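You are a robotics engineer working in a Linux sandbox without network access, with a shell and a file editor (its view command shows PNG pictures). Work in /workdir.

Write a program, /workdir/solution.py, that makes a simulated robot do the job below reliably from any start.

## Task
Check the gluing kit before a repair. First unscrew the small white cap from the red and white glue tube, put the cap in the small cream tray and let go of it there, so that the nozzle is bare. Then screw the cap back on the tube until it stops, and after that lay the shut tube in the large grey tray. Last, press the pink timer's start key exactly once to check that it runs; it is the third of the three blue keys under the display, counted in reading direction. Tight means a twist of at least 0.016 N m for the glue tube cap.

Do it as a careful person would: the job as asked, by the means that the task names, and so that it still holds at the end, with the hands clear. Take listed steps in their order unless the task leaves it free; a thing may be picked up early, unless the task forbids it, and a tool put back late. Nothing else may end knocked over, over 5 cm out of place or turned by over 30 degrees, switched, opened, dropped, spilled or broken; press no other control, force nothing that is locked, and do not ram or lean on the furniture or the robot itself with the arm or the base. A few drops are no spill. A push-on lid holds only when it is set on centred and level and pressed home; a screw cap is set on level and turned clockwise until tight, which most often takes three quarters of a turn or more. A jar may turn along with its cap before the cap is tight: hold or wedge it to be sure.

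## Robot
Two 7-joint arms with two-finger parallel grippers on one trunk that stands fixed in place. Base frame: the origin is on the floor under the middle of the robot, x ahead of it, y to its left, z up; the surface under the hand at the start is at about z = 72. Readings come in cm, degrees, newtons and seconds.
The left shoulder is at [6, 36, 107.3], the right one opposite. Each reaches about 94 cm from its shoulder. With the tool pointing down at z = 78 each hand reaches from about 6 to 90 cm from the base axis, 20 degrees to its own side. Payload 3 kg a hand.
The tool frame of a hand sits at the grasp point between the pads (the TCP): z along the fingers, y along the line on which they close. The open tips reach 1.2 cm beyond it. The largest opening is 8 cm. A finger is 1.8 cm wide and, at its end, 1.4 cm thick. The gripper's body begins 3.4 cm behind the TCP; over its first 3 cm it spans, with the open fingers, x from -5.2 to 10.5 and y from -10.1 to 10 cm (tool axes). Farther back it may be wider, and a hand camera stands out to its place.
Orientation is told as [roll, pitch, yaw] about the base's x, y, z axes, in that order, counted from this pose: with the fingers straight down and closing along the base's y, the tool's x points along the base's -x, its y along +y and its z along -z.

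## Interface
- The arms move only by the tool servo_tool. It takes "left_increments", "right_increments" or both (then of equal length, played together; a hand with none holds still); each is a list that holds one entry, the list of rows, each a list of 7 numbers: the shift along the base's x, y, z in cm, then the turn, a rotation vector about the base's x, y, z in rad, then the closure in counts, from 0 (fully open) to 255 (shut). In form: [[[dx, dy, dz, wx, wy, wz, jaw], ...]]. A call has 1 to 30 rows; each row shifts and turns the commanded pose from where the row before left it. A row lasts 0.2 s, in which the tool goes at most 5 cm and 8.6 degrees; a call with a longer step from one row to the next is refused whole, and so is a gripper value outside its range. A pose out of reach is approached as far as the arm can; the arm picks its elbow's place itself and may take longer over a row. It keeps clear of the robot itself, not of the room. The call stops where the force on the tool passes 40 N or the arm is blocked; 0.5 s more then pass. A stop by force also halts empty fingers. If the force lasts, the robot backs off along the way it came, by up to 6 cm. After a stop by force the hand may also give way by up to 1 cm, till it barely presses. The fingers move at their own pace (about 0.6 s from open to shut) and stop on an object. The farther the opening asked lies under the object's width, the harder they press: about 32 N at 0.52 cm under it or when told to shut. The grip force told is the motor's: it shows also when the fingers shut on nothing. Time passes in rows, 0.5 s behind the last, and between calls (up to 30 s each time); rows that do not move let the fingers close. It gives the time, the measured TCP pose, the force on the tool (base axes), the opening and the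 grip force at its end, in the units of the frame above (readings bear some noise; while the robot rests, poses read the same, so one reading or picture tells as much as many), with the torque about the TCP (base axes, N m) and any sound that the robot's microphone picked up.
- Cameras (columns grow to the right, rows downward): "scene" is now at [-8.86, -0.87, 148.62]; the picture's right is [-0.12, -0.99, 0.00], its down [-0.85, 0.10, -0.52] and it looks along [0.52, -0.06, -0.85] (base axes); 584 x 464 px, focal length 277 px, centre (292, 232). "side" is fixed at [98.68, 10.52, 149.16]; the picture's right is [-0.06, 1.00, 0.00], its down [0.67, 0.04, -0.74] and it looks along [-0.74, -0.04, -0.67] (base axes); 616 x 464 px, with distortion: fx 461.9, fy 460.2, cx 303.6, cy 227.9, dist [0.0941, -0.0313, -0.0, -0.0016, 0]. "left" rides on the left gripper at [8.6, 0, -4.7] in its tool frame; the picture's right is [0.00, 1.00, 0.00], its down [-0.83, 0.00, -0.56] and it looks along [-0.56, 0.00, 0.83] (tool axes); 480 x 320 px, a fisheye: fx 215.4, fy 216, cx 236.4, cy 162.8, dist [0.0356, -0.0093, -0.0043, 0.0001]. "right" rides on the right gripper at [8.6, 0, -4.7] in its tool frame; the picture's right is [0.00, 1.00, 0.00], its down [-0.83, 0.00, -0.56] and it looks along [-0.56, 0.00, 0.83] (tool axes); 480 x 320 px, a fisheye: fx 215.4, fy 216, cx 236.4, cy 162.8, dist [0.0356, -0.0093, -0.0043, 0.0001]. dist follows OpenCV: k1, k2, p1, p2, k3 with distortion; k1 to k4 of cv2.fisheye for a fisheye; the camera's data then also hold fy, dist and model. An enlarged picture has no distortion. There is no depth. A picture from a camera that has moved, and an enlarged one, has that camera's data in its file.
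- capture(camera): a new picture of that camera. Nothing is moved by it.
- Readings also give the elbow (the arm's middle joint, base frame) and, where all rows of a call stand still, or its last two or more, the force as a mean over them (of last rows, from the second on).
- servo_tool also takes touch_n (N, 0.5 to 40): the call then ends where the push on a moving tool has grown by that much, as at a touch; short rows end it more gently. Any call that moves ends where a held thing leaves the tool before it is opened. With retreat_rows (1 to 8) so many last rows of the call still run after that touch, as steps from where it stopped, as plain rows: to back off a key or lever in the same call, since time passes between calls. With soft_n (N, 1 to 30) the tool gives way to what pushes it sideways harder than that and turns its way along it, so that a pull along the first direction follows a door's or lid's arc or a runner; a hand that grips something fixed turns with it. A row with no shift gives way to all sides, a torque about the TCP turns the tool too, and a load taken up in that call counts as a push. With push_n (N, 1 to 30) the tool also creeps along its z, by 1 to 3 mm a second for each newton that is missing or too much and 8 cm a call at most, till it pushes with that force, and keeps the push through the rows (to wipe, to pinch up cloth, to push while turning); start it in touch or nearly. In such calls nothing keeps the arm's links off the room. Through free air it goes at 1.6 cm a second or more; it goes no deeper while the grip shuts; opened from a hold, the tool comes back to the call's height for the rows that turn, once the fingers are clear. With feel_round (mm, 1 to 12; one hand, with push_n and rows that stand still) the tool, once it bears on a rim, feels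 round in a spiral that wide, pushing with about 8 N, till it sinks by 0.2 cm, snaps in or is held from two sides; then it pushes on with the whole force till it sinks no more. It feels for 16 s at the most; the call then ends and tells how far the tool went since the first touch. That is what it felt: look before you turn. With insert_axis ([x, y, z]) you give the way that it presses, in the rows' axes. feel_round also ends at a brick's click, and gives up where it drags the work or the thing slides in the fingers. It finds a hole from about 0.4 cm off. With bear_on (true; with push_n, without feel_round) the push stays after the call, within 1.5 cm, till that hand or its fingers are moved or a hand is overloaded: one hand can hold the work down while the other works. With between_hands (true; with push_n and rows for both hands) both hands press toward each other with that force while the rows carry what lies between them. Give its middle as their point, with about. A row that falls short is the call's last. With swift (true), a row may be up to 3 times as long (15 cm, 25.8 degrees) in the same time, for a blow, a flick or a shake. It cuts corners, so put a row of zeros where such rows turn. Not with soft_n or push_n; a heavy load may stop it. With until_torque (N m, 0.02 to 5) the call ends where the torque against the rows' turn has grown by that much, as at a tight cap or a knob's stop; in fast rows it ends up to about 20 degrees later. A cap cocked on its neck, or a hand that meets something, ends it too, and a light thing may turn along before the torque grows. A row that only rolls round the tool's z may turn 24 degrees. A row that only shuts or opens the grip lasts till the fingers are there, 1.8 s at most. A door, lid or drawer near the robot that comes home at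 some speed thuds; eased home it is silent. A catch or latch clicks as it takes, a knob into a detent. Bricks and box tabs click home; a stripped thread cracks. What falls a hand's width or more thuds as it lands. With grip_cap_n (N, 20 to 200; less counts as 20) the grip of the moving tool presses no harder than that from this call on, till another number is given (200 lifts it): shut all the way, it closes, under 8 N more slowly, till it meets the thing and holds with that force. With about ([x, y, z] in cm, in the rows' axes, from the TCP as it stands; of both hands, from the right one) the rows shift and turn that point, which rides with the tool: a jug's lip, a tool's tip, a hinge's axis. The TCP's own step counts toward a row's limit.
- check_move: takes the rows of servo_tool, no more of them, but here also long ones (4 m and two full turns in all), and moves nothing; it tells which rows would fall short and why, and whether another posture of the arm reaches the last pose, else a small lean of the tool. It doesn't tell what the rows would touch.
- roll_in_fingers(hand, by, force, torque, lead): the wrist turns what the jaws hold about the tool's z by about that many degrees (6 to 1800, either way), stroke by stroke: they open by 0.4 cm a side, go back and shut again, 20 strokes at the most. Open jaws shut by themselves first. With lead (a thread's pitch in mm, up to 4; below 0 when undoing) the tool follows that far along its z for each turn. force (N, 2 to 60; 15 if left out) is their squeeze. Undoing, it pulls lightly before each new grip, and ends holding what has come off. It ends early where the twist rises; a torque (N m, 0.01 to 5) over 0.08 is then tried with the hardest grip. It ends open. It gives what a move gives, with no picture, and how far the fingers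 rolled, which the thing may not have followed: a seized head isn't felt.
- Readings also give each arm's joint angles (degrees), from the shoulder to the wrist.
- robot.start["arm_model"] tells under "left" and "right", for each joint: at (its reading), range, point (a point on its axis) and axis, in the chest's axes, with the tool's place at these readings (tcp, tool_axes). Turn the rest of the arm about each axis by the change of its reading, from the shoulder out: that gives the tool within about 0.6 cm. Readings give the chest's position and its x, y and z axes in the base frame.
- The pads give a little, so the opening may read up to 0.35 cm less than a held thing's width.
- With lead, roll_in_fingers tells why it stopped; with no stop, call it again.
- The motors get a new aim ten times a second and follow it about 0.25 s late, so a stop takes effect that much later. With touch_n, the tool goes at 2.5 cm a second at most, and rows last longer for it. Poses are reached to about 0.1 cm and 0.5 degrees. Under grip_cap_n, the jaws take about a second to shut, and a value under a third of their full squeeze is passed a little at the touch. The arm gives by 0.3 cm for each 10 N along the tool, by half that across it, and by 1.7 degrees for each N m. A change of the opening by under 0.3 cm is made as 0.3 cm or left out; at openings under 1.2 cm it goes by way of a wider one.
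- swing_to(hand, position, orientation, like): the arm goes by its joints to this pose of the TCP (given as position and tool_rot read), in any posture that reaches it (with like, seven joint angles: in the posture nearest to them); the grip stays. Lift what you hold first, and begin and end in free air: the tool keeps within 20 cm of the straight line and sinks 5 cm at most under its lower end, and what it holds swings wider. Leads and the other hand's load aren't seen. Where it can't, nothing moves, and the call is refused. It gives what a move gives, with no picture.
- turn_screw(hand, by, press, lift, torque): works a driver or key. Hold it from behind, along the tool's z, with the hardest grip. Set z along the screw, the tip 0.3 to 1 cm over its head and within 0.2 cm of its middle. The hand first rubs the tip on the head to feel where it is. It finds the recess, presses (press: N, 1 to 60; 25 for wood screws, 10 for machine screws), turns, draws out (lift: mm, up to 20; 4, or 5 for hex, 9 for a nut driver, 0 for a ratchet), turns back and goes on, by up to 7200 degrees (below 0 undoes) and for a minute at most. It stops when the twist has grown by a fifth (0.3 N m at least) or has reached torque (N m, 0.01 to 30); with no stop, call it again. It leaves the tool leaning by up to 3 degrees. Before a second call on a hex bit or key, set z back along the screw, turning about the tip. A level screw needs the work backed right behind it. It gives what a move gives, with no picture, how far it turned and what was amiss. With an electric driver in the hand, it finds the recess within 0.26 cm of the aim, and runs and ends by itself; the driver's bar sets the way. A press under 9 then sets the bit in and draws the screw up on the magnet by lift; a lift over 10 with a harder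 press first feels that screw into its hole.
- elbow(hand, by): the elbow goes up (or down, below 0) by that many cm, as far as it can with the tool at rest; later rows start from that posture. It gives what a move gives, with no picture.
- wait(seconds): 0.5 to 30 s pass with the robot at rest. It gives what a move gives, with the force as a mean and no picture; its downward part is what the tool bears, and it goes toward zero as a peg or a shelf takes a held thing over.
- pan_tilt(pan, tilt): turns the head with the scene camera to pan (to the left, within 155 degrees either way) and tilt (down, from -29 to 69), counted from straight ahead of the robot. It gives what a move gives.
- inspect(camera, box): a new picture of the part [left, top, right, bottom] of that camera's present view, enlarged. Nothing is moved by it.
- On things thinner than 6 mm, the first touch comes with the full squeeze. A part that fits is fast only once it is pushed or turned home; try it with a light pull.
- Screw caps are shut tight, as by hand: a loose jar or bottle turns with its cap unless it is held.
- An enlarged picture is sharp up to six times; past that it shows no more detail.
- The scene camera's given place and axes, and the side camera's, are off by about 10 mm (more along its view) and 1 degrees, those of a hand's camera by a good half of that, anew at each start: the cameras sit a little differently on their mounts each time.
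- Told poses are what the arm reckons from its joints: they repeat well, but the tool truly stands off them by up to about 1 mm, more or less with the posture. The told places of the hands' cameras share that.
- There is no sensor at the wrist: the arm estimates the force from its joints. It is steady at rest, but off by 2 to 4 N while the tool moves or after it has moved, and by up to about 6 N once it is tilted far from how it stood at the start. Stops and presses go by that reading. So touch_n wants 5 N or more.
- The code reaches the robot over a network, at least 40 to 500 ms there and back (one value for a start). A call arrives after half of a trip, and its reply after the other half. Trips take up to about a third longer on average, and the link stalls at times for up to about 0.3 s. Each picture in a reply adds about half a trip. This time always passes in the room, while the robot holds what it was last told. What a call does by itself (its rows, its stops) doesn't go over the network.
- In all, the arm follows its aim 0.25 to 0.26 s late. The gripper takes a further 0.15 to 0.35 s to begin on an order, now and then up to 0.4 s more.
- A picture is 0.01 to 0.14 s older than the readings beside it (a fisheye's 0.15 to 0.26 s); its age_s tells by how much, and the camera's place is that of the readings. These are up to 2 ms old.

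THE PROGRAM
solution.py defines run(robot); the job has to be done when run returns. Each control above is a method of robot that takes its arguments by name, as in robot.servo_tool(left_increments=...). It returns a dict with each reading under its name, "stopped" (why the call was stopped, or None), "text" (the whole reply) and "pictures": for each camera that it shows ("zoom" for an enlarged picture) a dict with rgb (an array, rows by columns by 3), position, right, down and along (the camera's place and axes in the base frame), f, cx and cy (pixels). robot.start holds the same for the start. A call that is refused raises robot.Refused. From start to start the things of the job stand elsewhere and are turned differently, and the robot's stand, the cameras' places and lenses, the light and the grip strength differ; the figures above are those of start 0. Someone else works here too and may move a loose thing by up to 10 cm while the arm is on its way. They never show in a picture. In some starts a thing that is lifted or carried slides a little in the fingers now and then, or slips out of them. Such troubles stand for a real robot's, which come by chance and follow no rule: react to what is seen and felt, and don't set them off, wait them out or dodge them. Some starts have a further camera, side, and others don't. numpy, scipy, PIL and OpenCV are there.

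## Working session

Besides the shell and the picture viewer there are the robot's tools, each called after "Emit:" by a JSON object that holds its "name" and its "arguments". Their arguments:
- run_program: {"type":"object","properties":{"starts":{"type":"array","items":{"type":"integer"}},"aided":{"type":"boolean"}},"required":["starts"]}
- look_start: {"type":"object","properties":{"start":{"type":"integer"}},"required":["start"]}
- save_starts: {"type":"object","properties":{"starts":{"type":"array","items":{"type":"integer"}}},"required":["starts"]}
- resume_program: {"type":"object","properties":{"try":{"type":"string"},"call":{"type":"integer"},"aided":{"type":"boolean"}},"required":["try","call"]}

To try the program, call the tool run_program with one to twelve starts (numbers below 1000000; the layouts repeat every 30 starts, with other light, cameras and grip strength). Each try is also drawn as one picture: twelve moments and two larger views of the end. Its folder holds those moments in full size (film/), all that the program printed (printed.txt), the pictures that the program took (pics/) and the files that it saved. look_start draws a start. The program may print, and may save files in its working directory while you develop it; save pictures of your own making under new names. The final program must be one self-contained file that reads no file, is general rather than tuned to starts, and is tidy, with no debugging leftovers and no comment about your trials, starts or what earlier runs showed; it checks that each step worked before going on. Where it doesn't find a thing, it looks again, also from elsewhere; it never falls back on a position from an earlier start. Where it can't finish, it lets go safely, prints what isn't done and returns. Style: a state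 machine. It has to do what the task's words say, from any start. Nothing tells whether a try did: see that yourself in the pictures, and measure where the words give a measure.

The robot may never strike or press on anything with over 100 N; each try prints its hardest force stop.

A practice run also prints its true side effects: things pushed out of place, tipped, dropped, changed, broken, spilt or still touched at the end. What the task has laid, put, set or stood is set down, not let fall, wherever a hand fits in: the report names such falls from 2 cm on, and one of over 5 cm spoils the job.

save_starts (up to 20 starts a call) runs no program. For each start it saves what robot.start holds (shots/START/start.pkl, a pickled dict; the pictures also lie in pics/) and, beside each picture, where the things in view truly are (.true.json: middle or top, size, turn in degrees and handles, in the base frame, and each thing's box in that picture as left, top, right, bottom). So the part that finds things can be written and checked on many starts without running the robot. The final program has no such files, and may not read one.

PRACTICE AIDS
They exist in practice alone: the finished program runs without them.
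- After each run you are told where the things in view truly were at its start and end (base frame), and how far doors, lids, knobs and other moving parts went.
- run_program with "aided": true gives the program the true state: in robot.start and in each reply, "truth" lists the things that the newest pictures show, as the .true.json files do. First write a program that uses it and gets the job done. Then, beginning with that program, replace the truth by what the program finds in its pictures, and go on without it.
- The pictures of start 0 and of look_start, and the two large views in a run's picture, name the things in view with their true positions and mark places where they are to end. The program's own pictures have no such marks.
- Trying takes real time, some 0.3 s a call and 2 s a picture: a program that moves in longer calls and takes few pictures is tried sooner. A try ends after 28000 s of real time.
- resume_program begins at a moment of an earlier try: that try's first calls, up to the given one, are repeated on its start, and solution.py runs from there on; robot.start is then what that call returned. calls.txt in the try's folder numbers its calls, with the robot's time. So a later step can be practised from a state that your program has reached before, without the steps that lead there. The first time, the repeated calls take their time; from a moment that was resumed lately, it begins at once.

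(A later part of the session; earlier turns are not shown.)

```bash
cd /workdir; sed -n 1,520p src/f_job.py
```

```text
# ------------------------------------------------------------------- the job
# The right hand holds the tube upright; the left hand works the cap from above.

WORKSPACE = np.array([55.0, -5.0, TABLE]), (30, 50)     # its middle and its half size
PARKED = {LEFT: (np.array([42.0, 40.0, 100.0]), 0, 0),
          RIGHT: (np.array([42.0, -32.0, 104.0]), 40, 0)}
HOLD_HEIGHT = 89.0
OVER_TUBE = 99.5            # the left hand passes over the held tube at this height
TUBE_GRASP = np.array([0.45, 0, -3.0])      # where the tool takes the tube, in the tube's frame
CAP_GRASP = 1.7             # how far over its mouth the tool takes an upright cap
UPRIGHT_IN_HAND = pose(CAP_GRASP * Z, frame(-Z, X))
CAP_WIDTHS, TUBE_WIDTHS = (0.55, 1.6), (1.5, 2.7)
OVER_NECK = 0.52            # the mouth's height with the nozzle in the cap, clear of the neck
THREAD_TOP = -0.28          # its height when the cap sits on the start of the thread
PITCH = 0.2
WRIST_RANGE = -195, 105
FREE_TURN = 450             # so far a cap can be screwed on before it may come to its stop
TIGHT = 0.07                # the twist in N m to which the cap is tightened
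OBSTACLES = (CREAM_TRAY, 11, 8, 2.2), (GREY_TRAY, 26, 18, 5.3), (TIMER, 8, 8, 4.7)
MOST_DRAGS = 3
FINGER_CORNER = np.array([-0.89, 1.4, TIP])
GIVE = 0.06                 # how far both arms together give for each newton between them


class State(Enum):
    SURVEY = auto()
    FETCH_TUBE = auto()
    UNSCREW = auto()
    STOW_CAP = auto()
    FETCH_CAP = auto()
    SEAT_CAP = auto()
    TIGHTEN = auto()
    LAY_TUBE = auto()
    PRESS_START = auto()
    DONE = auto()


class Cap(Enum):
    SHUT = auto()           # on the tube, to be unscrewed
    UPRIGHT = auto()        # held along the fingers
    CROSSWISE = auto()      # held by its sides, across the fingers
    AWKWARD = auto()        # held so that it must be put down and taken anew
    LOOSE = auto()          # in the tray, or wherever it fell
    ON_NECK = auto()
    TIGHT = auto()


def between_pads(held):
    """A thing's pose in the tool frame once the closing fingers have centred it."""
    axis = held[:3, 2] * (1, 0.001, 1)
    return pose(held[:3, 3] * (1, 0, 1), frame(axis, np.cross(axis, Y)))


def tilted_to(placed, axis, pivot):
    """A move of the world about a pivot that brings the z axis of a pose onto an axis."""
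    hinge = unit(np.cross(placed[:3, 2], axis))
    return pose(pivot, turn(hinge, angle_between(placed[:3, 2], axis))) @ pose(-pivot)


def depth_inside(placed, length, width, points):
    """How far points lie inside a rectangle on the table; below 0 for those outside."""
    over = abs(carry(inverse(placed), points)[..., :2]) - (length / 2, width / 2)
    return -np.linalg.norm(np.maximum(over, 0), axis=-1) - np.minimum(over.max(axis=-1), 0)


class Job:
    def __init__(self, robot):
        self.rig = Rig(robot)
        self.random = np.random.default_rng(0)      # to vary the viewpoint of a second look
        self.where = {}                 # the last known pose of each thing
        self.scene_error = np.zeros(3)  # what must be added to places that the scene camera gives
        self.hold = None                # where the right hand holds the tube up
        self.tube_in_hand = None        # its pose in the right tool's frame, while it is held
        self.tube_origin = None         # the spot where it was picked up, and the hand's yaw
        self.cap_in_hand = None         # its pose in the left tool's frame
        self.cap = Cap.SHUT
        self.cap_spot = None            # where a loose cap was let go
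        self.cap_laid_anew = False      # it was put down so that it can be taken by its sides
        self.drags = 0                  # how often a thing was drawn away from a wall
        self.turned = 0                 # how far the cap has been screwed on
        self.surveyed = self.cap_stowed = self.tube_laid = self.key_pressed = False

    # ---- the state machine

    def next_state(self):
        if not self.surveyed:
            return State.SURVEY
        if self.tube_laid:
            return State.DONE if self.key_pressed else State.PRESS_START
        if self.tube_in_hand is None:
            return State.FETCH_TUBE
        if self.cap in (Cap.UPRIGHT, Cap.CROSSWISE):
            return State.SEAT_CAP if self.cap_stowed else State.STOW_CAP
        return {Cap.SHUT: State.UNSCREW, Cap.AWKWARD: State.STOW_CAP, Cap.LOOSE: State.FETCH_CAP,
                Cap.ON_NECK: State.TIGHTEN, Cap.TIGHT: State.LAY_TUBE}[self.cap]

    def run(self):
        visits = Counter()
        while (state := self.next_state()) is not State.DONE and visits[state] < 8:
            visits[state] += 1
            print(f"{self.rig.reading['clock']:.0f} s: {state.name}")
            try:
                getattr(self, state.name.lower())()
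            except Setback as setback:
                print(f"  {setback}")
                self.note(setback)
        self.finish()

    def note(self, setback):
        """Keep track of where a thing that slipped has gone."""
        if not isinstance(setback, Slipped):
            return
        rig = self.rig
        place = rig.tool(setback.hand)[:3, 3]
        if setback.hand == RIGHT:
            self.tube_in_hand = None
            self.where.pop(TUBE.name, None)
            if self.cap is Cap.ON_NECK and not self.turned:
                self.cap, self.cap_spot = Cap.LOOSE, np.r_[place[:2], TABLE]
        elif self.cap not in (Cap.SHUT, Cap.TIGHT):
            over_neck = np.linalg.norm(place[:2] - rig.tool(RIGHT)[:2, 3]) < 3
            self.cap = Cap.ON_NECK if over_neck else Cap.LOOSE
            self.cap_spot = np.r_[place[:2], TABLE]
        rig.call("wait", seconds=1.5)

    def finish(self):
        """Set down whatever is still held, clear the hands and say what is left undone."""
        undone = [step for step, done in (
            ("putting the cap in the cream tray", self.cap_stowed),
            ("screwing the cap back on", self.cap is Cap.TIGHT),
            ("laying the shut tube in the grey tray", self.tube_laid),
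            ("pressing the timer's start key", self.key_pressed)) if not done]
        for step in (self.free_left_hand, self.free_right_hand, self.park_left, self.park_right):
            try:
                step()
            except Setback as setback:
                print(f"  {setback}")
                self.note(setback)
        print("Not done: " + "; ".join(undone) if undone else "The job is done.")

    def free_left_hand(self):
        if self.cap in (Cap.UPRIGHT, Cap.CROSSWISE, Cap.AWKWARD):
            self.stow_cap()

    def free_right_hand(self):
        if self.tube_in_hand is not None:
            self.right_hand_down()
            self.set_tube_down(*self.tube_origin)

    # ---- getting the arms in and out of each other's way

    def leaning(self, hand):
        return yaw_and_lean(self.rig.aim[hand])[1] < -30

    def clear_left(self):
        """Bring the left hand up over the tube's height, fingers down."""
        rig = self.rig
        if rig.least_gap[LEFT] and self.cap in (Cap.SHUT, Cap.ON_NECK, Cap.TIGHT):
            rig.open(LEFT, 2.4)
        if self.leaning(LEFT):
            rig.rise(LEFT, OVER_TUBE - 2)
            away = np.r_[self.hold[0], self.hold[1] + 14, OVER_TUBE]
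            rig.move({LEFT: rig.route(LEFT, (away, -100, -90), (away, -110, 0))})
        rig.rise(LEFT, OVER_TUBE)

    def park_left(self):
        self.clear_left()
        position, yaw, lean = PARKED[LEFT]
        if self.hold is not None:
            position = np.r_[self.hold[0], position[1:]]
        self.rig.go(LEFT, position, yaw, lean)

    def right_hand_down(self):
        """Bring the right hand back from its sideways hold, fingers down."""
        if self.leaning(RIGHT):
            self.park_left()
            way = self.rig.route(RIGHT, (self.hold, 100, -90), (self.hold, 110, 0))
            self.rig.move({RIGHT: way})
        self.rig.rise(RIGHT, HOLD_HEIGHT)

    def park_right(self):
        self.right_hand_down()
        self.rig.go(RIGHT, *PARKED[RIGHT])

    def make_room(self, spot):
        """Take the right hand away from a spot where the left hand has to work."""
        rig = self.rig
        if self.tube_in_hand is None:
            return self.park_right()
        if not self.leaning(RIGHT):
            self.hold_tube_up()
        if rig.aim[RIGHT][1, 3] > spot[1] - 16:
            if rig.aim[LEFT][1, 3] < rig.aim[RIGHT][1, 3] + 15:
                rig.rise(LEFT, OVER_TUBE - 2)
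            way = max(self.hold[1] - spot[1] + 17, 0)
            rig.go(RIGHT, self.hold + (-min(way / 5, 6), -way, 0), 100 - min(way / 2, 20), -90)

    # ---- finding things

    def spot_in(self, view, thing, centre, half_size, least=0.45):
        """The pose of a thing that a view shows round a point, or None."""
        for score, placed in search(view, thing, centre, half_size)[:3]:
            placed, share = settle(view, thing, placed)
            if min(score, share) > least:
                return placed
        return None

    def look_for(self, camera, thing, centre, half_size, least=0.45):
        reach = half_size + 0.5 * thing.radius
        view = self.rig.look(camera, centre + patch([-reach, reach], [-reach, reach], [0]))
        return self.spot_in(view, thing, centre, half_size, least)

    def find_on_table(self, thing, view=None):
        """Find a thing anywhere: with the scene camera, else with the hands' cameras."""
        view = view or self.rig.look("scene", WORKSPACE[0] + patch([-26, 26], [-48, 48], [0]))
        for camera in ("scene", "whole scene", RIGHT, LEFT):
            if camera != "scene":
                view = self.rig.look(camera.split()[-1])
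            placed = self.spot_in(view, thing, *WORKSPACE, least=0.35)
            if placed is not None:
                if camera not in HANDS:
                    placed = pose(self.scene_error) @ placed
                self.where[thing.name] = placed
                return placed
        self.where.pop(thing.name, None)
        raise Setback(f"the {thing.name} is not to be seen")

    def approach(self, hand, thing, hover):
        """Bring a hand over a thing, which may have been moved; hover(pose) gives the place."""
        for _ in range(4):
            if thing.name not in self.where:
                self.rig.rise(hand, 96)
                self.find_on_table(thing)
            spot, yaw = thing.spot(self.where[thing.name])
            self.rig.go(hand, *hover(self.where[thing.name]), still=1)
            placed = self.look_for(hand, thing, spot, 6)
            if placed is None:
                placed = self.spot_in(self.rig.look(hand), thing, spot, 16)
            if placed is None:
                del self.where[thing.name]
                continue
            self.where[thing.name] = placed
            new_spot, new_yaw = thing.spot(placed)
            turned = wrap(new_yaw - yaw, -thing.period / 2, thing.period)
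            if np.linalg.norm(new_spot - spot) < 4 and abs(turned) < 25:
                return placed
        raise Setback(f"the {thing.name} was not found from near by")

    def confirm(self, hand, thing, points):
        """Measure a thing once more from close by, just before touching it."""
        view = self.rig.look(hand, carry(self.where[thing.name], points))
        placed, share = settle(view, thing, self.where[thing.name])
        if share < 0.45:
            raise Setback(f"the {thing.name} is no longer where it was")
        self.where[thing.name] = placed
        return placed

    def survey(self):
        rig = self.rig
        sway = self.random.uniform(-6, 6, 3) * (1, 1, 0.4)
        if rig.reading["clock"] > 10:
            rig.call("pan_tilt", pan=float(2 * sway[0] - 5), tilt=float(55 + sway[1]))
            rig.look("scene")
        else:
            sway *= 0
        rig.move({hand: rig.route(hand, (position + sway, yaw, lean))
                  for hand, (position, yaw, lean) in PARKED.items()})
        rig.calibrate()
        view = rig.look("scene", WORKSPACE[0] + patch([-26, 26], [-48, 48], [0]))
        self.scene_error = np.zeros(3)
        seen = GREY_TRAY.spot(self.find_on_table(GREY_TRAY, view))[0]
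        placed = self.look_for(RIGHT, GREY_TRAY, seen, 9, least=0.35)
        if placed is None:
            raise Setback("the hand's camera does not show the grey tray")
        self.where[GREY_TRAY.name], self.scene_error = placed, GREY_TRAY.spot(placed)[0] - seen
        for thing in (TUBE, CREAM_TRAY, TIMER):
            self.find_on_table(thing, view)
        spot = TUBE.spot(self.where[TUBE.name])[0]
        self.hold = np.array([np.clip(spot[0] + 10, 44, 66), 6, HOLD_HEIGHT])
        self.surveyed = True

    # ---- things that lie near a wall

    def distances_to_walls(self, points):
        """How far points are from the trays' walls and the timer, where these rise above them."""
        distances = np.full(len(points), 9.0)
        for thing, length, width, height in OBSTACLES:
            if thing.name in self.where:
                on_table = self.where[thing.name] @ inverse(thing.rest)
                depth = depth_inside(on_table, length, width, points)
                apart = -depth if thing is TIMER else abs(depth - 0.25) - 0.25
                low = points[:, 2] < TABLE + height
                distances[low] = np.minimum(distances, apart)[low]
        return distances

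    def clearance(self, tool, opening, astride=False):
        """How far a hand at a pose stays from the trays' walls and from the timer.

        A wall between the fingers counts as touched, unless they are to stand astride it.
        """
        side = opening / 2
        across_fingers = np.outer([-1, 1], np.linspace(side * astride, side + 1.45, 9)).ravel()
        return self.distances_to_walls(carry(tool, np.vstack([
            patch([-0.9, 0, 0.9], across_fingers, [TIP, -0.5]),
            patch([-1, 1], [-side - 2.7, side + 2.7], [-2]),
            patch([-2, 0, 2], np.linspace(-10, 10, 21), [-3.9]),
            patch(np.linspace(3, 10.5, 8), [-2, 0, 2], [-3.9])]))).min()

    def way_from_walls(self, points):
        """The direction along the table in which some points get clear of the walls best."""
        def crowding(way):
            path = np.vstack([points * (1, 1, 0) + length * way for length in (1, 2, 3, 4)])
            return (1 / (1 + self.distances_to_walls(path).clip(0))).sum()

        return min(map(heading, range(0, 360, 30)), key=crowding)

    def drag(self, hand, tool, by, opening=0.0):
        """Press the fingers on what they meet near a pose, and draw it along.

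        Open fingers close by as much meanwhile, so that the leading one stands still.
        """
        rig, position, (yaw, lean) = self.rig, tool[:3, 3], yaw_and_lean(tool)
        if not opening:
            self.drags += 1
            if self.drags > MOST_DRAGS:
                raise Setback("more dragging might pull a tray along")
        rig.rise(hand, position[2] + 2.5)
        rig.open(hand, opening)
        rig.go(hand, position + 2.5 * Z, easy_yaw(hand, position, yaw), lean)
        way = [pose(height * Z) @ tool for height in (2.5, 0.5)]
        if rig.move({hand: way}, step=0.5, still=2, touch_n=8) or rig.lower_until_borne(hand, 1.5):
            if not opening:
                rig.shift(hand, -0.1 * Z)
            for _ in range(5):
                rig.opening[hand] = max(rig.opening[hand] - np.linalg.norm(by) / 5, 0)
                if rig.shift(hand, by / (10 if opening else 5), touch_n=18):
                    break
        rig.shift(hand, 4 * Z, step=2)

    # ---- the tube

    def tube_grasp(self, tube, over=0.0):
        """Position, yaw and lean of the right tool for taking a tube that lies so."""
        position = carry(tube, TUBE_GRASP * Z) + TUBE_GRASP[0] * Z
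        position[2] = max(position[2], TABLE + TIP + 0.2) + over
        yaw = easy_yaw(RIGHT, position, yaw_of(tube[:3, 2]))
        return position, yaw, float(np.clip(angle_between(tube[:3, 2], Z) - 90, -12, 25))

    def fetch_tube(self):
        rig = self.rig
        self.right_hand_down()
        if rig.aim[LEFT][1, 3] < PARKED[LEFT][0][1] - 8:
            self.park_left()
        rig.opening[RIGHT] = 5.0
        tube = self.approach(RIGHT, TUBE, lambda tube: self.tube_grasp(tube, 14))
        rig.go(RIGHT, *self.tube_grasp(tube, 4.5), still=1)
        tube = self.confirm(RIGHT, TUBE, patch([0], [-3, 3], [-13, 3]))
        rig.go(RIGHT, *self.tube_grasp(tube, 2.5))
        if rig.go(RIGHT, *self.tube_grasp(tube), step=0.5, touch_n=9):
            rig.shift(RIGHT, 0.25 * Z)
        too_high = rig.aim[RIGHT][2, 3] > self.tube_grasp(tube)[0][2] + 1.0
        if too_high or not rig.grasp(RIGHT, *TUBE_WIDTHS):
            rig.open(RIGHT, 5)
            self.drag_tube_clear(tube)
            raise Setback("the fingers did not get round the tube")
        self.tube_origin = np.r_[rig.aim[RIGHT][:2, 3], TABLE], self.tube_grasp(tube)[1]
        self.tube_in_hand = between_pads(inverse(rig.tool(RIGHT)) @ tube)
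        rig.shift(RIGHT, 7 * Z, step=2)

    def drag_tube_clear(self, tube):
        way = self.way_from_walls(carry(tube, np.outer(np.linspace(-TUBE_LENGTH, 2, 8), Z)))
        crest = carry(tube, -3.8 * Z) + (0.85 + TIP) * Z + 0.8 * way
        self.drag(RIGHT, pose(crest, pointing_down(*self.tube_grasp(tube)[1:])), 3.5 * way)

    def measure_grip(self):
        """See in the right hand's camera how the tube now sits in the fingers."""
        view = self.rig.look(RIGHT, carry(self.rig.tool(RIGHT) @ self.tube_in_hand,
                                          patch([0], [-2, 2], [-TUBE_LENGTH, 1])))
        about_pads = nudge((0, 0, TUBE_GRASP[2]))
        pads = view.tool @ self.tube_in_hand @ about_pads
        for spread in ((0.25, 0.05, 0.3, 1, 3, 3), (0.6, 0.1, 1.0, 2, 10, 10)):
            step, shares = fit(lambda step: [(view, gripped_tube_shape, inverse(view.eye) @ pads
                                              @ nudge(step) @ inverse(about_pads))], spread)
            if shares[0] > 0.42:
                self.tube_in_hand = inverse(view.tool) @ pads @ nudge(step) @ inverse(about_pads)
                return view
        raise Setback("the tube does not sit in the fingers as it should")

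    def hold_tube_up(self):
        """Hold the tube upright at the working place."""
        rig = self.rig
        stops = [(self.hold, 100, -90)]
        if self.leaning(RIGHT):
            if np.linalg.norm(rig.aim[RIGHT][:3, 3] - self.hold) > 3:
                self.clear_left()
        else:
            rig.rise(RIGHT, HOLD_HEIGHT - 6)
            stops.insert(0, (self.hold, 110, 0))
        if np.linalg.norm(rig.aim[RIGHT][:3, 3] - self.hold) > 3 or len(stops) > 1:
            rig.move({RIGHT: rig.route(RIGHT, *stops)}, still=1)
        view = self.measure_grip()
        tube = view.tool @ self.tube_in_hand
        if angle_between(tube[:3, 2], Z) > 2.5:
            righted = tilted_to(tube, Z, view.tool[:3, 3]) @ rig.aim[RIGHT]
            rig.move({RIGHT: [righted]}, swing=4, still=1)
            view = self.measure_grip()
        return view

    def over_tube(self, tube, height, yaw):
        """The left tool's pose on the axis of the tube."""
        return pose(carry(tube, height * Z), frame(-tube[:3, 2], -heading(yaw)))

    def bring_left_over(self, tube, height, yaw):
        rig, goal = self.rig, self.over_tube(tube, height, yaw)
        way = [goal]
        if np.linalg.norm(rig.aim[LEFT][:2, 3] - goal[:2, 3]) > 2:
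            rig.rise(LEFT, goal[2, 3] - 1)
        rig.move({LEFT: rig.route(LEFT, (goal[:3, 3], yaw, 0))[:-1] + way}, still=1)

    def sight_tube(self, from_below, top_shape, spins):
        """The held tube's pose, from the right hand's view and from left views between spins."""
        rig, guess = self.rig, from_below.tool @ self.tube_in_hand
        views, ends = [], carry(guess, np.r_[ball(1.2 * Z, 1.8), ball(-11 * Z, 1.5)])
        for angle in spins:
            if angle:
                rig.spin(LEFT, angle, still=1)
            views.append(rig.look(LEFT, ends))

        def scene(step):
            tube, right_eye = guess @ nudge(step[:6]), pose(step[6:]) @ from_below.eye
            return ([(view, shape, inverse(view.eye) @ tube)
                     for shape in (top_shape, gripped_tube_shape) for view in views]
                    + [(from_below, gripped_tube_shape, inverse(right_eye) @ tube)])

        step, shares = fit(scene, (0.25, 0.15, 0.25, 1, 1.5, 3, 0.12, 0.12, 0.12))
        if shares[len(views):].mean() < 0.28:
            raise Setback("the left hand's camera does not show the tube")
        return guess @ nudge(step[:6]), views, shares[:len(views)].mean()

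    def set_tube_down(self, spot, yaw):
        """Lay the tube down with the hand over a spot, and let go of it."""
        rig = self.rig
        rig.go(RIGHT, spot + 11 * Z, yaw, -5)
        slope = angle_between(self.tube_in_hand[:3, 2], -Z) - 90
        lean = float(np.clip(-5 - slope, -9, 9))
        underside = carry(pose(axes=pointing_down(yaw, lean)) @ self.tube_in_hand,
                          [(0, 0, -1.2), (0, 0, -TUBE_LENGTH)])[:, 2] - (1.2, 0.1)
        height = max(0.6 - underside.min(), 2.2)
        if rig.go(RIGHT, spot + height * Z, yaw, lean, step=0.5, touch_n=8):
            if rig.aim[RIGHT][2, 3] > TABLE + height + 1.2:
                rig.rise(RIGHT, HOLD_HEIGHT)
                raise Setback("something is in the way of the tube")
            rig.shift(RIGHT, 0.2 * Z)
        rig.open(RIGHT, 4.6)
        self.where[TUBE.name], self.tube_in_hand = rig.tool(RIGHT) @ self.tube_in_hand, None
        rig.shift(RIGHT, 5 * Z, step=1.7)

    def seems_unmoved(self, thing, placed):
        """Check what the scene camera can see of a thing past the arm."""
        seen = pose(-self.scene_error) @ placed
        view = self.rig.look("scene", ball(seen[:3, 3], 1.25 * thing.radius))
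        fitted, share = refine([view], thing.shape, seen, (0.5, 0.5, 0.2, 1, 1, 2))
        return share > 0.24 and np.linalg.norm(fitted[:2, 3] - seen[:2, 3]) < 1.2

    def lay_tube(self):
        rig = self.rig
        self.right_hand_down()
        last_spot = np.zeros(3)
        for _ in range(4):
            if GREY_TRAY.name not in self.where:
                rig.rise(RIGHT, HOLD_HEIGHT)
                rig.go(RIGHT, self.hold + (0, 4, 4), 110)
                self.find_on_table(GREY_TRAY)
            tray = self.where.pop(GREY_TRAY.name)
            spot, yaw = GREY_TRAY.spot(tray)
            yaw = easy_yaw(RIGHT, spot, yaw, 180)
            middle = spot + 1.8 * heading(yaw)
            way = rig.route(RIGHT, (middle + 16 * Z, yaw, -5), (middle + 11 * Z, yaw, -5))
            rig.move({RIGHT: way}, still=1)
            if np.linalg.norm(spot - last_spot) < 1.5 or self.seems_unmoved(GREY_TRAY, tray):
                break
            last_spot = spot
        else:
            raise Setback("the grey tray does not stay in one place")
        self.measure_grip()
        self.set_tube_down(middle, yaw)
        rig.go(RIGHT, middle + 21 * Z, yaw, still=1)
        view = rig.look(RIGHT, spot + patch([-15, 15], [-15, 15], [0]))
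        tube, seen = (self.spot_in(view, thing, spot, 8, 0.3) for thing in (TUBE, GREY_TRAY))
        if tube is None:
            raise Setback("the tube is not to be seen in the grey tray")
        tray = self.where[GREY_TRAY.name] = tray if seen is None else seen
        if depth_inside(tray, 26, 18, carry(tube, [2.5 * Z, -TUBE_LENGTH * Z])).min() < 0:
            raise Setback("the tube does not lie inside the grey tray")
        self.tube_laid = True

    # ---- the cap on the tube

    def grip_cap(self, goal):
        """Come down over the upright cap to a pose of the left tool, and shut the fingers."""
        rig = self.rig
        rig.move({LEFT: [goal @ pose(-back * Z) for back in (3, 1.2, 0)]}, step=1.2, still=1)
        if not rig.grasp(LEFT, *CAP_WIDTHS):
            rig.open(LEFT, 2.4)
            raise Setback("the fingers missed the cap")

    def fresh_grip(self, angle):
        """Let the cap go, roll the wrist by whole sixths of a turn, and take the cap again."""
        self.rig.open(LEFT, 2.3)
        self.rig.spin(LEFT, 60 * int(angle / 60))
        if not self.rig.grasp(LEFT, *CAP_WIDTHS):
            raise Slipped(LEFT)

    def cap_is_caught(self):
        """Pull lightly at the cap: the other hand feels it if the thread holds."""
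        rig, rest, pulls = self.rig, self.rig.aim[LEFT], []
        for lift in (0.25, 0.55):
            rig.move({LEFT: [rest @ nudge((0, 0, -lift))]}, still=2)
            pulls.append(rig.force(RIGHT)[2] - rig.tool(LEFT)[2, 3] / GIVE)
```

```bash
cd /workdir; sed -n 521,1030p src/f_job.py
```

```text
        caught = pulls[1] - pulls[0] > -2
        if caught:
            rig.move({LEFT: [rest @ nudge((0, 0, -0.05))]})
        return caught

    def unscrew(self):
        rig = self.rig
        self.clear_left()
        rig.opening[LEFT] = 2.4
        from_below = self.hold_tube_up()
        self.bring_left_over(from_below.tool @ self.tube_in_hand, 5.2, 10)
        tube, _, share = self.sight_tube(from_below, tight_cap_shape, (0, -90, -90))
        if share < 0.25:
            raise Setback("the cap is not to be seen on the tube")
        on_flats = wrap(yaw_of(tube[:3, 0]) - 90, -205, 60)
        self.grip_cap(self.over_tube(tube, CAP_HOME + CAP_GRASP, on_flats))
        for stroke in range(6):
            if stroke:
                self.fresh_grip(WRIST_RANGE[0] + 15 - rig.wrist(LEFT))
            rig.spin(LEFT, min(240, WRIST_RANGE[1] - rig.wrist(LEFT)), PITCH, swing=15, still=2)
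            if stroke >= 2 and not self.cap_is_caught():
                break
        else:
            raise Setback("the cap does not come off")
        self.cap, self.turned = Cap.UPRIGHT, 0
        self.cap_in_hand = UPRIGHT_IN_HAND
        rig.move({LEFT: [rig.aim[LEFT] @ nudge((0, 0, -3.4))]}, step=1.2)
        rig.spin(LEFT, 10 - wrap(yaw_and_lean(rig.aim[LEFT])[0], -150), still=1)
        view = rig.look(LEFT, np.r_[ball(carry(tube, -Z), 1.6), ball(rig.tool(LEFT)[:3, 3], 2.3)])
        self.measure_held_cap(view)
        if refine([view], nozzle_shape, tube, (0.12, 0.12, 0.15, 1, 1))[1] < 0.25:
            raise Setback("the bare nozzle is not to be seen")
        print("  the cap is off and the nozzle is bare")

    def measure_held_cap(self, view):
        """See in a view of the left hand how the cap sits in its fingers."""
        about_pads = nudge((0, 0, 0.7))
        pads = view.tool @ self.cap_in_hand @ about_pads
        fits = [fit(lambda step: [(view, cap_shape, inverse(view.eye) @ pads @ nudge(step)
                                   @ inverse(about_pads))], spread)
                for spread in ((0.12, 0.03, 0.15, 1, 3), (0.35, 0.05, 0.4, 2, 10))]
        step, shares = fits[1] if fits[1][1] > fits[0][1] + 0.1 else fits[0]
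        if shares[0] < 0.33:
            raise Setback("the cap does not sit in the fingers as it should")
        self.cap_in_hand = inverse(view.tool) @ pads @ nudge(step) @ inverse(about_pads)

    def show_cap(self, tube):
        """Hold the cap out beside the tube; gives the right view and the left tool's pose."""
        rig = self.rig
        yaw, lean = (10, 0) if self.cap is Cap.UPRIGHT else (-100, -90)
        mouth = carry(tube, 3.4 * Z) + rig.tool(RIGHT)[:3, :3] @ (0, 7.5, 3.5)
        beside = mouth - pointing_down(yaw, lean) @ self.cap_in_hand[:3, 3]
        way = rig.route(LEFT, (rig.aim[LEFT][:3, 3], yaw, lean), (beside, yaw, lean))
        rig.move({LEFT: way}, still=1)
        self.measure_held_cap(rig.look(LEFT, ball(mouth + 1.5 * Z, 2.5)))
        if self.cap is Cap.CROSSWISE and self.cap_in_hand[2, 2] > np.sin(np.radians(16)):
            self.cap = Cap.AWKWARD
            raise Setback("the cap has turned in the fingers")
        return rig.look(RIGHT, ball(mouth + 1.5 * Z, 2.5)), rig.tool(LEFT)

    def sight_cap_and_neck(self, guess, from_below, shown, showing):
        """The poses of the tube and of the cap held over it, from close views of both hands."""
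        rig = self.rig
        cap = rig.tool(LEFT) @ self.cap_in_hand
        near = np.r_[ball(carry(guess, -Z), 1.6), ball(cap[:3, 3], 1.2)]
        left = rig.look(LEFT, np.r_[near, ball(carry(cap, CAP_LENGTH * Z), 0.8)])
        right = rig.look(RIGHT, near)
        top_shape = nozzle_shape if self.cap is Cap.UPRIGHT else gripped_tube_shape
        shoulder = carry(inverse(cap) @ guess, -1.1 * Z)[2]

        def scene(step):
            tube, held = guess @ nudge(step[:6]), self.cap_in_hand @ nudge(step[9:])
            offset = pose(step[6:9])        # between what the two arms reckon
            entries = [(left, top_shape, tube),
                       (shown, cap_shape, offset @ showing @ held),
                       (left, past_shoulder(cap_shape, shoulder), left.tool @ held),
                       (right, past_shoulder(mouth_shape, shoulder), offset @ left.tool @ held),
                       (left, gripped_tube_shape, tube),
                       (right, gripped_tube_shape, offset @ tube),
                       (from_below, gripped_tube_shape, offset @ tube)]
            return [(view, shape, inverse(view.eye) @ placed) for view, shape, placed in entries]

        step, shares = fit(scene, (0.12, 0.12, 0.15, 0.6, 0.8, 2, 0.1, 0.1, 0.1,
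                                   0.12, 0.04, 0.12, 1, 2))
        if min(shares[0], shares[1], max(shares[2:4])) < 0.25:
            raise Setback("the bare nozzle and the cap's mouth are not to be seen")
        self.cap_in_hand = self.cap_in_hand @ nudge(step[9:])
        return guess @ nudge(step[:6]), left.tool @ self.cap_in_hand

    def seat_cap(self):
        rig = self.rig
        if not self.leaning(LEFT) and np.linalg.norm(rig.aim[LEFT][:2, 3] - self.hold[:2]) > 3:
            rig.rise(LEFT, TABLE + 9)
            side, yaw = (0, 10) if self.cap is Cap.UPRIGHT else (14, -110)
            rig.go(LEFT, np.r_[self.hold[:2] + (0, side), OVER_TUBE], yaw)
        from_below = self.hold_tube_up()
        tube = from_below.tool @ self.tube_in_hand
        shown = self.show_cap(tube)
        if self.cap is Cap.UPRIGHT:
            self.bring_left_over(tube, 3.0 + self.cap_in_hand[2, 3], 10)
            tube = self.sight_tube(from_below, nozzle_shape, (-90, 90))[0]
        for _ in range(2):
            cap, goal = rig.aim[LEFT] @ self.cap_in_hand, rig.aim[LEFT]
            if angle_between(cap[:3, 2], tube[:3, 2]) > 3:
                goal = tilted_to(cap, tube[:3, 2], cap[:3, 3]) @ goal
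            rig.move({LEFT: [pose(carry(tube, 3 * Z) - cap[:3, 3]) @ goal]}, step=2, still=1)
            tube, cap = self.sight_cap_and_neck(tube, from_below, *shown)
            if angle_between(cap[:3, 2], tube[:3, 2]) < 3.5:
                break
        self.where[TUBE.name] = tube
        self.press_over_neck(tube, pose(tube[:3, 3] - cap[:3, 3] + rig.lag(LEFT)) @ rig.aim[LEFT])
        self.cap = Cap.ON_NECK
        if angle_between(rig.aim[LEFT][:3, 2], -tube[:3, 2]) > 9:
            rig.open(LEFT, 2.6)
            rig.move({LEFT: [rig.aim[LEFT] @ nudge((0, 0, -5))]}, step=1.5)

    def press_over_neck(self, tube, aligned):
        """Lower the cap over the nozzle and the neck, down to the start of the thread."""
        rig, aside = self.rig, np.zeros(3)

        def push_at(*places, step=0.35):
            """Lead the mouth through places in the tube's frame; gives the push at the last."""
            way = [pose(tube[:3, :3] @ place) @ aligned for place in places]
            rig.move({LEFT: way}, step=step, still=2)
            return (rig.lag(LEFT)[2] / GIVE - rig.force(RIGHT)[2]) / 2

        def sinks(top, bottom, spacing, taps):
            """Tap along a spiral till the cap goes down freely; it will not slide under load."""
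            nonlocal aside
            centre, way = aside, []
            for tap in range(taps):
                aside = centre + spacing * tap ** 0.5 * heading(137.5 * tap)
                if push_at(*way, aside + top * Z, aside + bottom * Z) < unloaded + 2.2:
                    return True
                way = [aside + top * Z]
            return False

        unloaded = push_at(2.4 * Z, 1.3 * Z, step=0.6)
        if sinks(1.3, OVER_NECK, 0.12, 8) and sinks(OVER_NECK, THREAD_TOP + 0.14, 0.033, 36):
            for height in THREAD_TOP - np.arange(0.1, 0.5, 0.1):
                if push_at(aside + height * Z) > unloaded + 1.3:
                    return
        push_at(aside + 3 * Z, step=1.2)
        raise Setback("the cap does not find the thread")

    def retake_cap_on_neck(self):
        """Take the cap, which sits on the neck, from above."""
        rig = self.rig
        self.clear_left()
        rig.opening[LEFT] = 2.6
        from_below = self.hold_tube_up()
        self.bring_left_over(from_below.tool @ self.tube_in_hand, 5.8, -80)
        tube, views, _ = self.sight_tube(from_below, gripped_tube_shape, (0, 90))
        level = refine(views, cap_shape, tube @ nudge((0, 0, THREAD_TOP)), (0.06, 0.06, 0.25, 5, 5))
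        askew = [refine(views, cap_shape, tube @ nudge((0, 0, 1.8, *lean * heading(way)))
                        @ nudge((0, 0, -1.3)), (0.15, 0.15, 0.3, 8, 8))
                 for lean in (10, 28) for way in range(0, 360, 60) if level[1] < 0.5]
        cap, share = max([level, *askew], key=lambda fitted: fitted[1])
        if share < 0.28:
            self.cap, self.cap_spot = Cap.LOOSE, np.r_[self.hold[:2], TABLE]
            raise Setback("the cap is no longer on the neck")
        height = carry(inverse(tube), cap[:3, 3])[2]
        if height > 0 or angle_between(cap[:3, 2], tube[:3, 2]) > 10:
            self.lift_cap_off(cap)
            raise Setback("the cap did not sit straight on the thread")
        self.grip_cap(self.over_tube(tube, height + CAP_GRASP, 10))
        self.where[TUBE.name], self.cap_in_hand = tube, UPRIGHT_IN_HAND
        if not self.turned:
            rig.move({LEFT: [rig.aim[LEFT] @ nudge((0, 0, 0.12))]}, still=2)

    def lift_cap_off(self, cap):
        """Take away a cap that hangs on the nozzle, with the fingers closing across its lean."""
        rig = self.rig
        position, yaw = carry(cap, Z) + 0.6 * Z, wrap(yaw_of(cap[:3, 2]), -130, 180)
        rig.go(LEFT, position + 3.5 * Z, yaw)
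        self.grip_cap(pose(position, pointing_down(yaw)))
        self.cap_in_hand = between_pads(inverse(rig.tool(LEFT)) @ cap)
        self.cap = Cap.UPRIGHT if angle_between(cap[:3, 2], Z) < 20 else Cap.AWKWARD
        rig.shift(LEFT, 3 * Z, step=1.2)

    def start_thread(self, tube):
        """Turn the cap about the tube's axis, and check that the thread has taken it."""
        rig = self.rig
        angles = np.arange(8, rig.wrist(LEFT) - WRIST_RANGE[0], 8)
        on_tube = inverse(tube) @ rig.aim[LEFT]
        rig.move({LEFT: [tube @ nudge((0, 0, -PITCH * angle / 360, 0, 0, -angle)) @ on_tube
                         for angle in angles]}, still=2)
        if not self.cap_is_caught():
            self.cap = Cap.UPRIGHT
            rig.move({LEFT: [rig.aim[LEFT] @ nudge((0, 0, -3.2))]}, step=1.2)
            raise Setback("the thread did not take the cap")
        self.turned = max(angles, default=8)
        rig.open(LEFT, 2.3)
        height = THREAD_TOP - PITCH * self.turned / 360 + CAP_GRASP
        rig.move({LEFT: [self.over_tube(tube, height, yaw_and_lean(rig.aim[LEFT])[0])]})

    def tighten(self):
        rig = self.rig
        if not rig.least_gap[LEFT]:
            self.retake_cap_on_neck()
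        if not self.turned:
            self.start_thread(self.where[TUBE.name])
            self.fresh_grip(WRIST_RANGE[1] + 5 - rig.wrist(LEFT))
            angle = min(FREE_TURN - self.turned, rig.wrist(LEFT) - WRIST_RANGE[0])
            self.turned += angle
            rig.spin(LEFT, -angle, PITCH, swing=12)
        for _ in range(4):
            rolled, stopped = rig.roll(LEFT, 240, TIGHT, PITCH)
            self.turned += rolled
            if stopped and rolled < 20:
                break
        else:
            self.cap = Cap.SHUT
            raise Setback("the cap turns without coming to a stop")
        print(f"  the cap is at its stop after {self.turned:.0f} degrees")
        rig.open(LEFT, 2.4)
        self.check_cap_home()

    def check_cap_home(self):
        rig = self.rig
        rig.move({LEFT: [rig.aim[LEFT] @ nudge((0, 0, -4.2))]}, step=1.5)
        yaw = wrap(yaw_and_lean(rig.aim[LEFT])[0], -260)
        tube, views, _ = self.sight_tube(self.measure_grip(), gripped_tube_shape, (-80 - yaw, 90))
        cap, share = refine(views, cap_shape, tube @ pose(CAP_HOME * Z), (0.06, 0.06, 0.2, 4, 4))
        height = carry(inverse(tube), cap[:3, 3])[2]
        if share < 0.25 or height > CAP_HOME + 0.22 or angle_between(cap[:3, 2], tube[:3, 2]) > 6:
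            self.cap = Cap.SHUT
            raise Setback("the cap does not sit home on the tube")
        self.cap = Cap.TIGHT

    # ---- the cap off the tube

    def stow_cap(self):
        rig = self.rig
        standing = self.cap is Cap.UPRIGHT

        def hover(tray, height=11.0):
            spot, yaw = CREAM_TRAY.spot(tray)
            yaw = wrap(yaw + (120 if standing else 90), -110, 180)
            return spot + height * Z + (height > 9) * heading(yaw), yaw, 0

        if self.leaning(LEFT):
            self.clear_left()
        for _ in range(3):
            tray = self.where.get(CREAM_TRAY.name)
            spot = CREAM_TRAY.spot(self.find_on_table(CREAM_TRAY) if tray is None else tray)[0]
            self.make_room(spot)
            rig.rise(LEFT, TABLE + 11)
            tray = self.approach(LEFT, CREAM_TRAY, hover)
            if np.linalg.norm(CREAM_TRAY.spot(tray)[0] - spot) < 4:
                break
        spot, yaw, _ = hover(tray, 0.3)
        spot += (within_reach(LEFT, spot) - spot).clip(-0.9, 0.9)
        goal = pose(spot, pointing_down(yaw))
        if standing:
            self.measure_held_cap(rig.look(LEFT, ball(rig.tool(LEFT)[:3, 3], 2.3)))
            cap = goal @ self.cap_in_hand
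            if angle_between(cap[:3, 2], Z) > 4:
                goal = tilted_to(cap, Z, spot) @ goal
            goal = pose(spot - carry(goal, self.cap_in_hand[:3, 3])) @ goal
        else:
            goal = pose((TIP + 0.05) * Z) @ goal
        rig.move({LEFT: rig.route(LEFT, (goal[:3, 3] + 4 * Z, yaw, 0))[:-1] + [pose(3 * Z) @ goal]})
        if rig.move({LEFT: [pose(0.6 * Z) @ goal]}, step=0.5, still=2, touch_n=8):
            rig.rise(LEFT, TABLE + 11)
            raise Setback("something is in the way over the cream tray")
        if not rig.lower_until_borne(LEFT, 1.2):
            raise Setback("the cap did not meet the floor of the tray")
        rig.shift(LEFT, 0.08 * Z)
        released = rig.tool(LEFT) @ self.cap_in_hand
        rig.open(LEFT, rig.gap(LEFT) + 1.2)
        self.cap, self.cap_spot = Cap.LOOSE, np.r_[spot[:2], TABLE]
        self.cap_laid_anew = not standing
        rig.shift(LEFT, 3.5 * Z, step=1.2)
        _, cap = self.find_cap((STANDING_CAP if standing else LYING_CAP, released))
        if depth_inside(self.where[CREAM_TRAY.name], 10, 7, carry(cap, 1.2 * Z)) < 0:
            raise Setback("the cap is not inside the cream tray")
        self.cap_stowed = True
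        print("  the cap rests in the cream tray")

    def view_cap(self, spot):
        """Two views of the table round a spot, from the left hand."""
        rig, views = self.rig, []
        yaw = easy_yaw(LEFT, spot, yaw_and_lean(rig.aim[LEFT])[0])
        rig.go(LEFT, spot + 8.5 * Z, yaw, still=1)
        for angle in (0, -60):
            if angle:
                rig.spin(LEFT, angle, still=1)
            views.append(rig.look(LEFT, ball(spot + 1.2 * Z, 4)))
        return views

    def cap_guesses(self, view, centre, half_size):
        """What might be the cap in a view, as (thing, pose), the likeliest first."""
        matches = [(score + (0.06 if thing is STANDING_CAP else 0), thing, placed)
                   for thing in (LYING_CAP, STANDING_CAP)
                   for score, placed in search(view, thing, centre, half_size)]
        return [match[1:] for match in sorted(matches, key=lambda match: -match[0])]

    def examine_for_cap(self, spot, guess=None):
        """The cap as (thing, pose) if it is near a spot; a doubtful match gets a second look."""
        def fitted(thing, placed):
            placed, share = refine(views, cap_shape, placed, thing.spread)
            return share, thing, placed

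        for sure in (0.55, 0.45):
            views = self.view_cap(spot)
            fits = [fitted(*guess)] if guess else []
            if not guess or fits[0][0] < sure:
                guesses = [some for view in views for some in self.cap_guesses(view, spot, 3.5)[:3]]
                guesses += [(thing, placed @ nudge((0, 0, CAP_LENGTH, 180)))
                            for thing, placed in guesses if thing is LYING_CAP]
                fits += [fitted(*some) for some in guesses]
            share, *guess = max(fits, key=lambda some: some[0], default=(0,))
            if share > sure:
                return guess
            if share < 0.34:
                break
            spot = guess[0].spot(guess[1])[0]
        return None

    def find_cap(self, expected=None):
        """Find the loose cap, first where it was let go and then ever farther from there."""
        rig, examined = self.rig, []
        found = expected and self.examine_for_cap(self.cap_spot, expected)
        for offset in ((0, 0), (-2, 20), (-2, -20), (18, 0), (-18, 0), (16, 20), (16, -20)):
            if found:
                break
            centre = self.cap_spot + (*offset, 0)
            self.make_room(centre - 6 * Y)
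            rig.rise(LEFT, TABLE + 18)
            lookout = within_reach(LEFT, centre + (2, 0, 21))
            rig.go(LEFT, lookout, self.random.uniform(-25, 25), still=1)
            view = rig.look(LEFT, centre + patch([-14, 14], [-14, 14], [0]))
            enough = len(examined) + (3 if examined else 6)
            for thing, placed in self.cap_guesses(view, centre, 14):
                spot = thing.spot(placed)[0]
                new = all(np.linalg.norm(spot - other) > 2.5 for other in examined)
                near = np.linalg.norm(spot[:2] - SHOULDER[LEFT]) < LEANING_REACH
                if new and near and spot[0] < max(self.hold[0] + 15, self.cap_spot[0] + 5):
                    examined.append(spot)
                    self.make_room(spot)
                    rig.go(LEFT, spot + 12 * Z, 10)
                    found = self.examine_for_cap(spot, (thing, placed))
                if found or len(examined) == enough:
                    break
        if not found:
            raise Setback("the cap is not to be seen")
        self.where["cap"] = found
        self.cap_spot = found[0].spot(found[1])[0]
        self.remeasure_cream_tray()
        return found

    def remeasure_cream_tray(self):
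        """Look at the cream tray again if the cap is near it: a light touch can shift it."""
        if CREAM_TRAY.name in self.where:
            spot = CREAM_TRAY.spot(self.where[CREAM_TRAY.name])[0]
            if np.linalg.norm(spot - self.cap_spot) < 11:
                tray = self.look_for(LEFT, CREAM_TRAY, spot, 4, least=0.33)
                if tray is not None:
                    self.where[CREAM_TRAY.name] = tray

    def grasp_for_lying(self, cap):
        """The best way to take a lying cap: its hold, the tool's pose and the opening."""
        along, easiest, options = yaw_of(cap[:3, 2]), easiest_yaw(LEFT, cap[:3, 3]), []
        grips = ((Cap.CROSSWISE, 0, 0.9, 2.2), (Cap.AWKWARD, 180, 0.9, 2.2),
                 (Cap.AWKWARD, 90, 1.56, 4.2), (Cap.AWKWARD, 270, 1.56, 4.2),
                 (Cap.AWKWARD, 90, 1.56, 3.75), (Cap.AWKWARD, 270, 1.56, 3.75))
        for hold, yaw, height, opening in grips[:1] if self.cap_laid_anew else grips:
            for skew, dx, dy in product((0, -15, 15), (0, -0.3, 0.3, -0.55, 0.55),
                                        (0, -0.25, 0.25)):
                axes = pointing_down(along + yaw + skew)
                tool = pose(carry(cap, height * Z) + axes @ (dx, dy, -0.65), axes)
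                tool[2, 3] = max(tool[2, 3], TABLE + TIP + 0.08)
                leant = stretched(LEFT, tool)
                strain = max(abs(wrap(along + yaw + skew - easiest)) - 150, 0)
                merit = (min(self.clearance(leant, opening), 0.4) - 1.5 * abs(leant[2, 1])
                         - 0.02 * strain - 0.002 * abs(skew) - 0.1 * (abs(dx) + abs(dy))
                         - 0.12 * (hold is Cap.AWKWARD) - 0.08 * (3 < opening < 4))
                options.append((merit, hold, tool, opening))
        return max(options, key=lambda option: option[0])[1:]

    def grasp_for_standing(self, cap):
        yaw = yaw_and_lean(self.rig.aim[LEFT])[0]
        tools = [pose(carry(cap, CAP_GRASP * Z), pointing_down(yaw + by)) for by in (0, 60, -60)]
        return Cap.UPRIGHT, max(tools, key=lambda tool: min(self.clearance(tool, 2.4), 1)), 2.4

    def plain_drag(self, cap):
        """How to draw a lying cap away from the walls with the shut fingers."""
        way = self.way_from_walls(carry(cap, np.outer([0, 1, 2], Z)))
        crest, options = carry(cap, 0.6 * Z) + (0.6 + TIP) * Z, []
        for yaw, dx, dy in product(range(0, 180, 15), np.linspace(-0.6, 0.6, 5), (0, -0.8, 0.8)):
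            axes = pointing_down(easy_yaw(LEFT, crest, yaw, 180))
            offset = axes @ (dx, dy, 0)
            tool = pose(crest + offset, axes)
            merit = min(self.clearance(stretched(LEFT, tool), 0), 0.25) - 0.05 * offset @ way
            options.append((merit, tool, 2.5 * way))
        return max(options, key=lambda option: option[0])[1:]

    def braced_drag(self, cap, tray):
        """How to draw the cap inward with one finger while the other holds the light tray back."""
        crest, openings, options = carry(cap, 0.55 * Z) + 0.62 * Z, np.arange(4, 7.9, 0.25), []
        for yaw, side in product(range(0, 180, 15), (-1, 1)):
            axes = pointing_down(easy_yaw(LEFT, crest, yaw, 180)) @ turn(X, 4 * side)
            way = side * unit(axes[:, 1] * (1, 1, 0))
            room, length = max((depth_inside(tray, 10, 7, crest + length * way), length)
                               for length in (2.0, 2.5, 3.0))
            for dx, dy, opening in product((0, -0.4, 0.4, -0.7, 0.7), (0, 0.4), openings):
                place = crest + axes @ (dx, side * (opening / 2 + 0.7 + dy), -TIP)
                tool = stretched(LEFT, pose(place, axes))
                brace = carry(tool, patch([-0.9, 0.9], [side * opening / 2], [TIP]))
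                gaps = -depth_inside(tray, 11, 8, brace)
                if gaps.min() > 0.25 and gaps.max() < 1.6 and abs(tool[2, 1] - axes[2, 1]) < 0.05:
                    clear = min(self.clearance(tool, opening, astride=True), 0.4)
                    merit = 4 * clear + room - 0.5 * gaps.sum() - 0.3 * (abs(dx) + dy)
                    options += [(merit, tool, length * way, opening)] * int(clear > 0.1)
        if not options:
            raise Setback("there is no room to draw the cap off the tray's wall")
        return max(options, key=lambda option: option[0])[1:]

    def drag_cap_clear(self, cap):
        """Draw a lying cap away from the walls, and find it again."""
        tray = self.where.get(CREAM_TRAY.name)
        inside = tray is not None and depth_inside(tray, 11, 8, carry(cap, Z)) > 0
        tool, by, *opening = self.braced_drag(cap, tray) if inside else self.plain_drag(cap)
        self.drag(LEFT, tool, by, *opening)
        self.rig.opening[LEFT], self.cap_spot = 2.6, self.cap_spot + 0.8 * by
        self.find_cap((LYING_CAP, pose(0.8 * by) @ cap))

    def pick_cap_up(self, cap, hold, goal, opening):
        """Take the loose cap; tells whether the fingers have it."""
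        rig, position = self.rig, goal[:3, 3]
        yaw = easy_yaw(LEFT, position, yaw_and_lean(goal)[0])
        rig.opening[LEFT] = opening
        way = rig.route(LEFT, (position + 6 * Z, yaw, 0), (position + 3.2 * Z, yaw, 0))
        rig.move({LEFT: way}, still=1)
        view = rig.look(LEFT, ball(carry(cap, 1.5 * Z), 2.4))
        if refine([view], cap_shape, cap, (0.1, 0.1, 0.1, 2, 2))[1] < 0.3:
            raise Setback("the cap is no longer where it was")
        if rig.go(LEFT, position, yaw, step=0.5, touch_n=8):
            rig.shift(LEFT, 0.2 * Z)
        if not rig.grasp(LEFT, *((2.4, 3.3) if opening > 3 else CAP_WIDTHS)):
            rig.open(LEFT, opening)
            return False
        self.cap, self.cap_in_hand = hold, between_pads(inverse(rig.tool(LEFT)) @ cap)
        self.cap_laid_anew = False
        rig.shift(LEFT, 4 * Z, step=1.5)
        return True

    def fetch_cap(self):
        rig = self.rig
        if "cap" not in self.where:
            if self.leaning(LEFT) or rig.aim[LEFT][2, 3] > HOLD_HEIGHT:
                self.clear_left()
            rig.opening[LEFT] = 2.6
            self.find_cap()
        thing, cap = self.where.pop("cap")
        if thing is STANDING_CAP:
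            if not self.pick_cap_up(cap, *self.grasp_for_standing(cap)):
                raise Setback("the fingers missed the cap")
            return
        hold, goal, opening = self.grasp_for_lying(cap)
        crowded = self.clearance(stretched(LEFT, goal), opening) < 0.1
        if crowded or not self.pick_cap_up(cap, hold, goal, opening):
            self.drag_cap_clear(cap)
            raise Setback("the fingers could not get round the cap where it lay")

    # ---- the timer

    def finger_over(self, timer, height):
        """The left tool's pose with one corner of its shut fingers over the start key."""
        axes = pointing_down(yaw_of(timer[:3, 1]) - 90, -10) @ turn(X, 7)
        key = carry(timer, START_KEY + (0.1, 0.05, 0))
        return pose(key + height * Z - axes @ FINGER_CORNER, axes)

    def press_start(self):
        rig = self.rig

        def hover(timer):
            key = carry(timer, START_KEY)
            return key + (1, 0, 14), easy_yaw(LEFT, key, yaw_of(timer[:3, 1]) - 90), 0

        if rig.aim[RIGHT][1, 3] > -10:
            self.park_right()
        rig.opening[LEFT] = 0
        timer = self.approach(LEFT, TIMER, hover)
        short_of_key = pose(-1.5 * heading(hover(timer)[1])) @ self.finger_over(timer, 3.2)
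        rig.move({LEFT: [short_of_key]}, still=1)
        timer = self.confirm(LEFT, TIMER, patch([-1.5, 5], [-4.5, 4.5], [0]))
        rig.move({LEFT: [self.finger_over(timer, height) for height in (2, 0.4)]}, step=1, still=2)
        unloaded, clicks = rig.force(LEFT)[2], rig.clicks
        try:
            for height in np.arange(-0.2, -1.1, -0.15):
                rig.move({LEFT: [self.finger_over(timer, height)]}, step=0.3, still=2)
                if rig.clicks > clicks or rig.force(LEFT)[2] > unloaded + 18:
                    break
            rig.move({LEFT: [self.finger_over(timer, height - 0.3)]}, still=2)
        finally:
            self.key_pressed = rig.clicks > clicks
            rig.shift(LEFT, 4 * Z, step=1.5)
        if not self.key_pressed:
            raise Setback("the start key did not click")
        print("  the start key clicked")


def run(robot):
    Job(robot).run()
```

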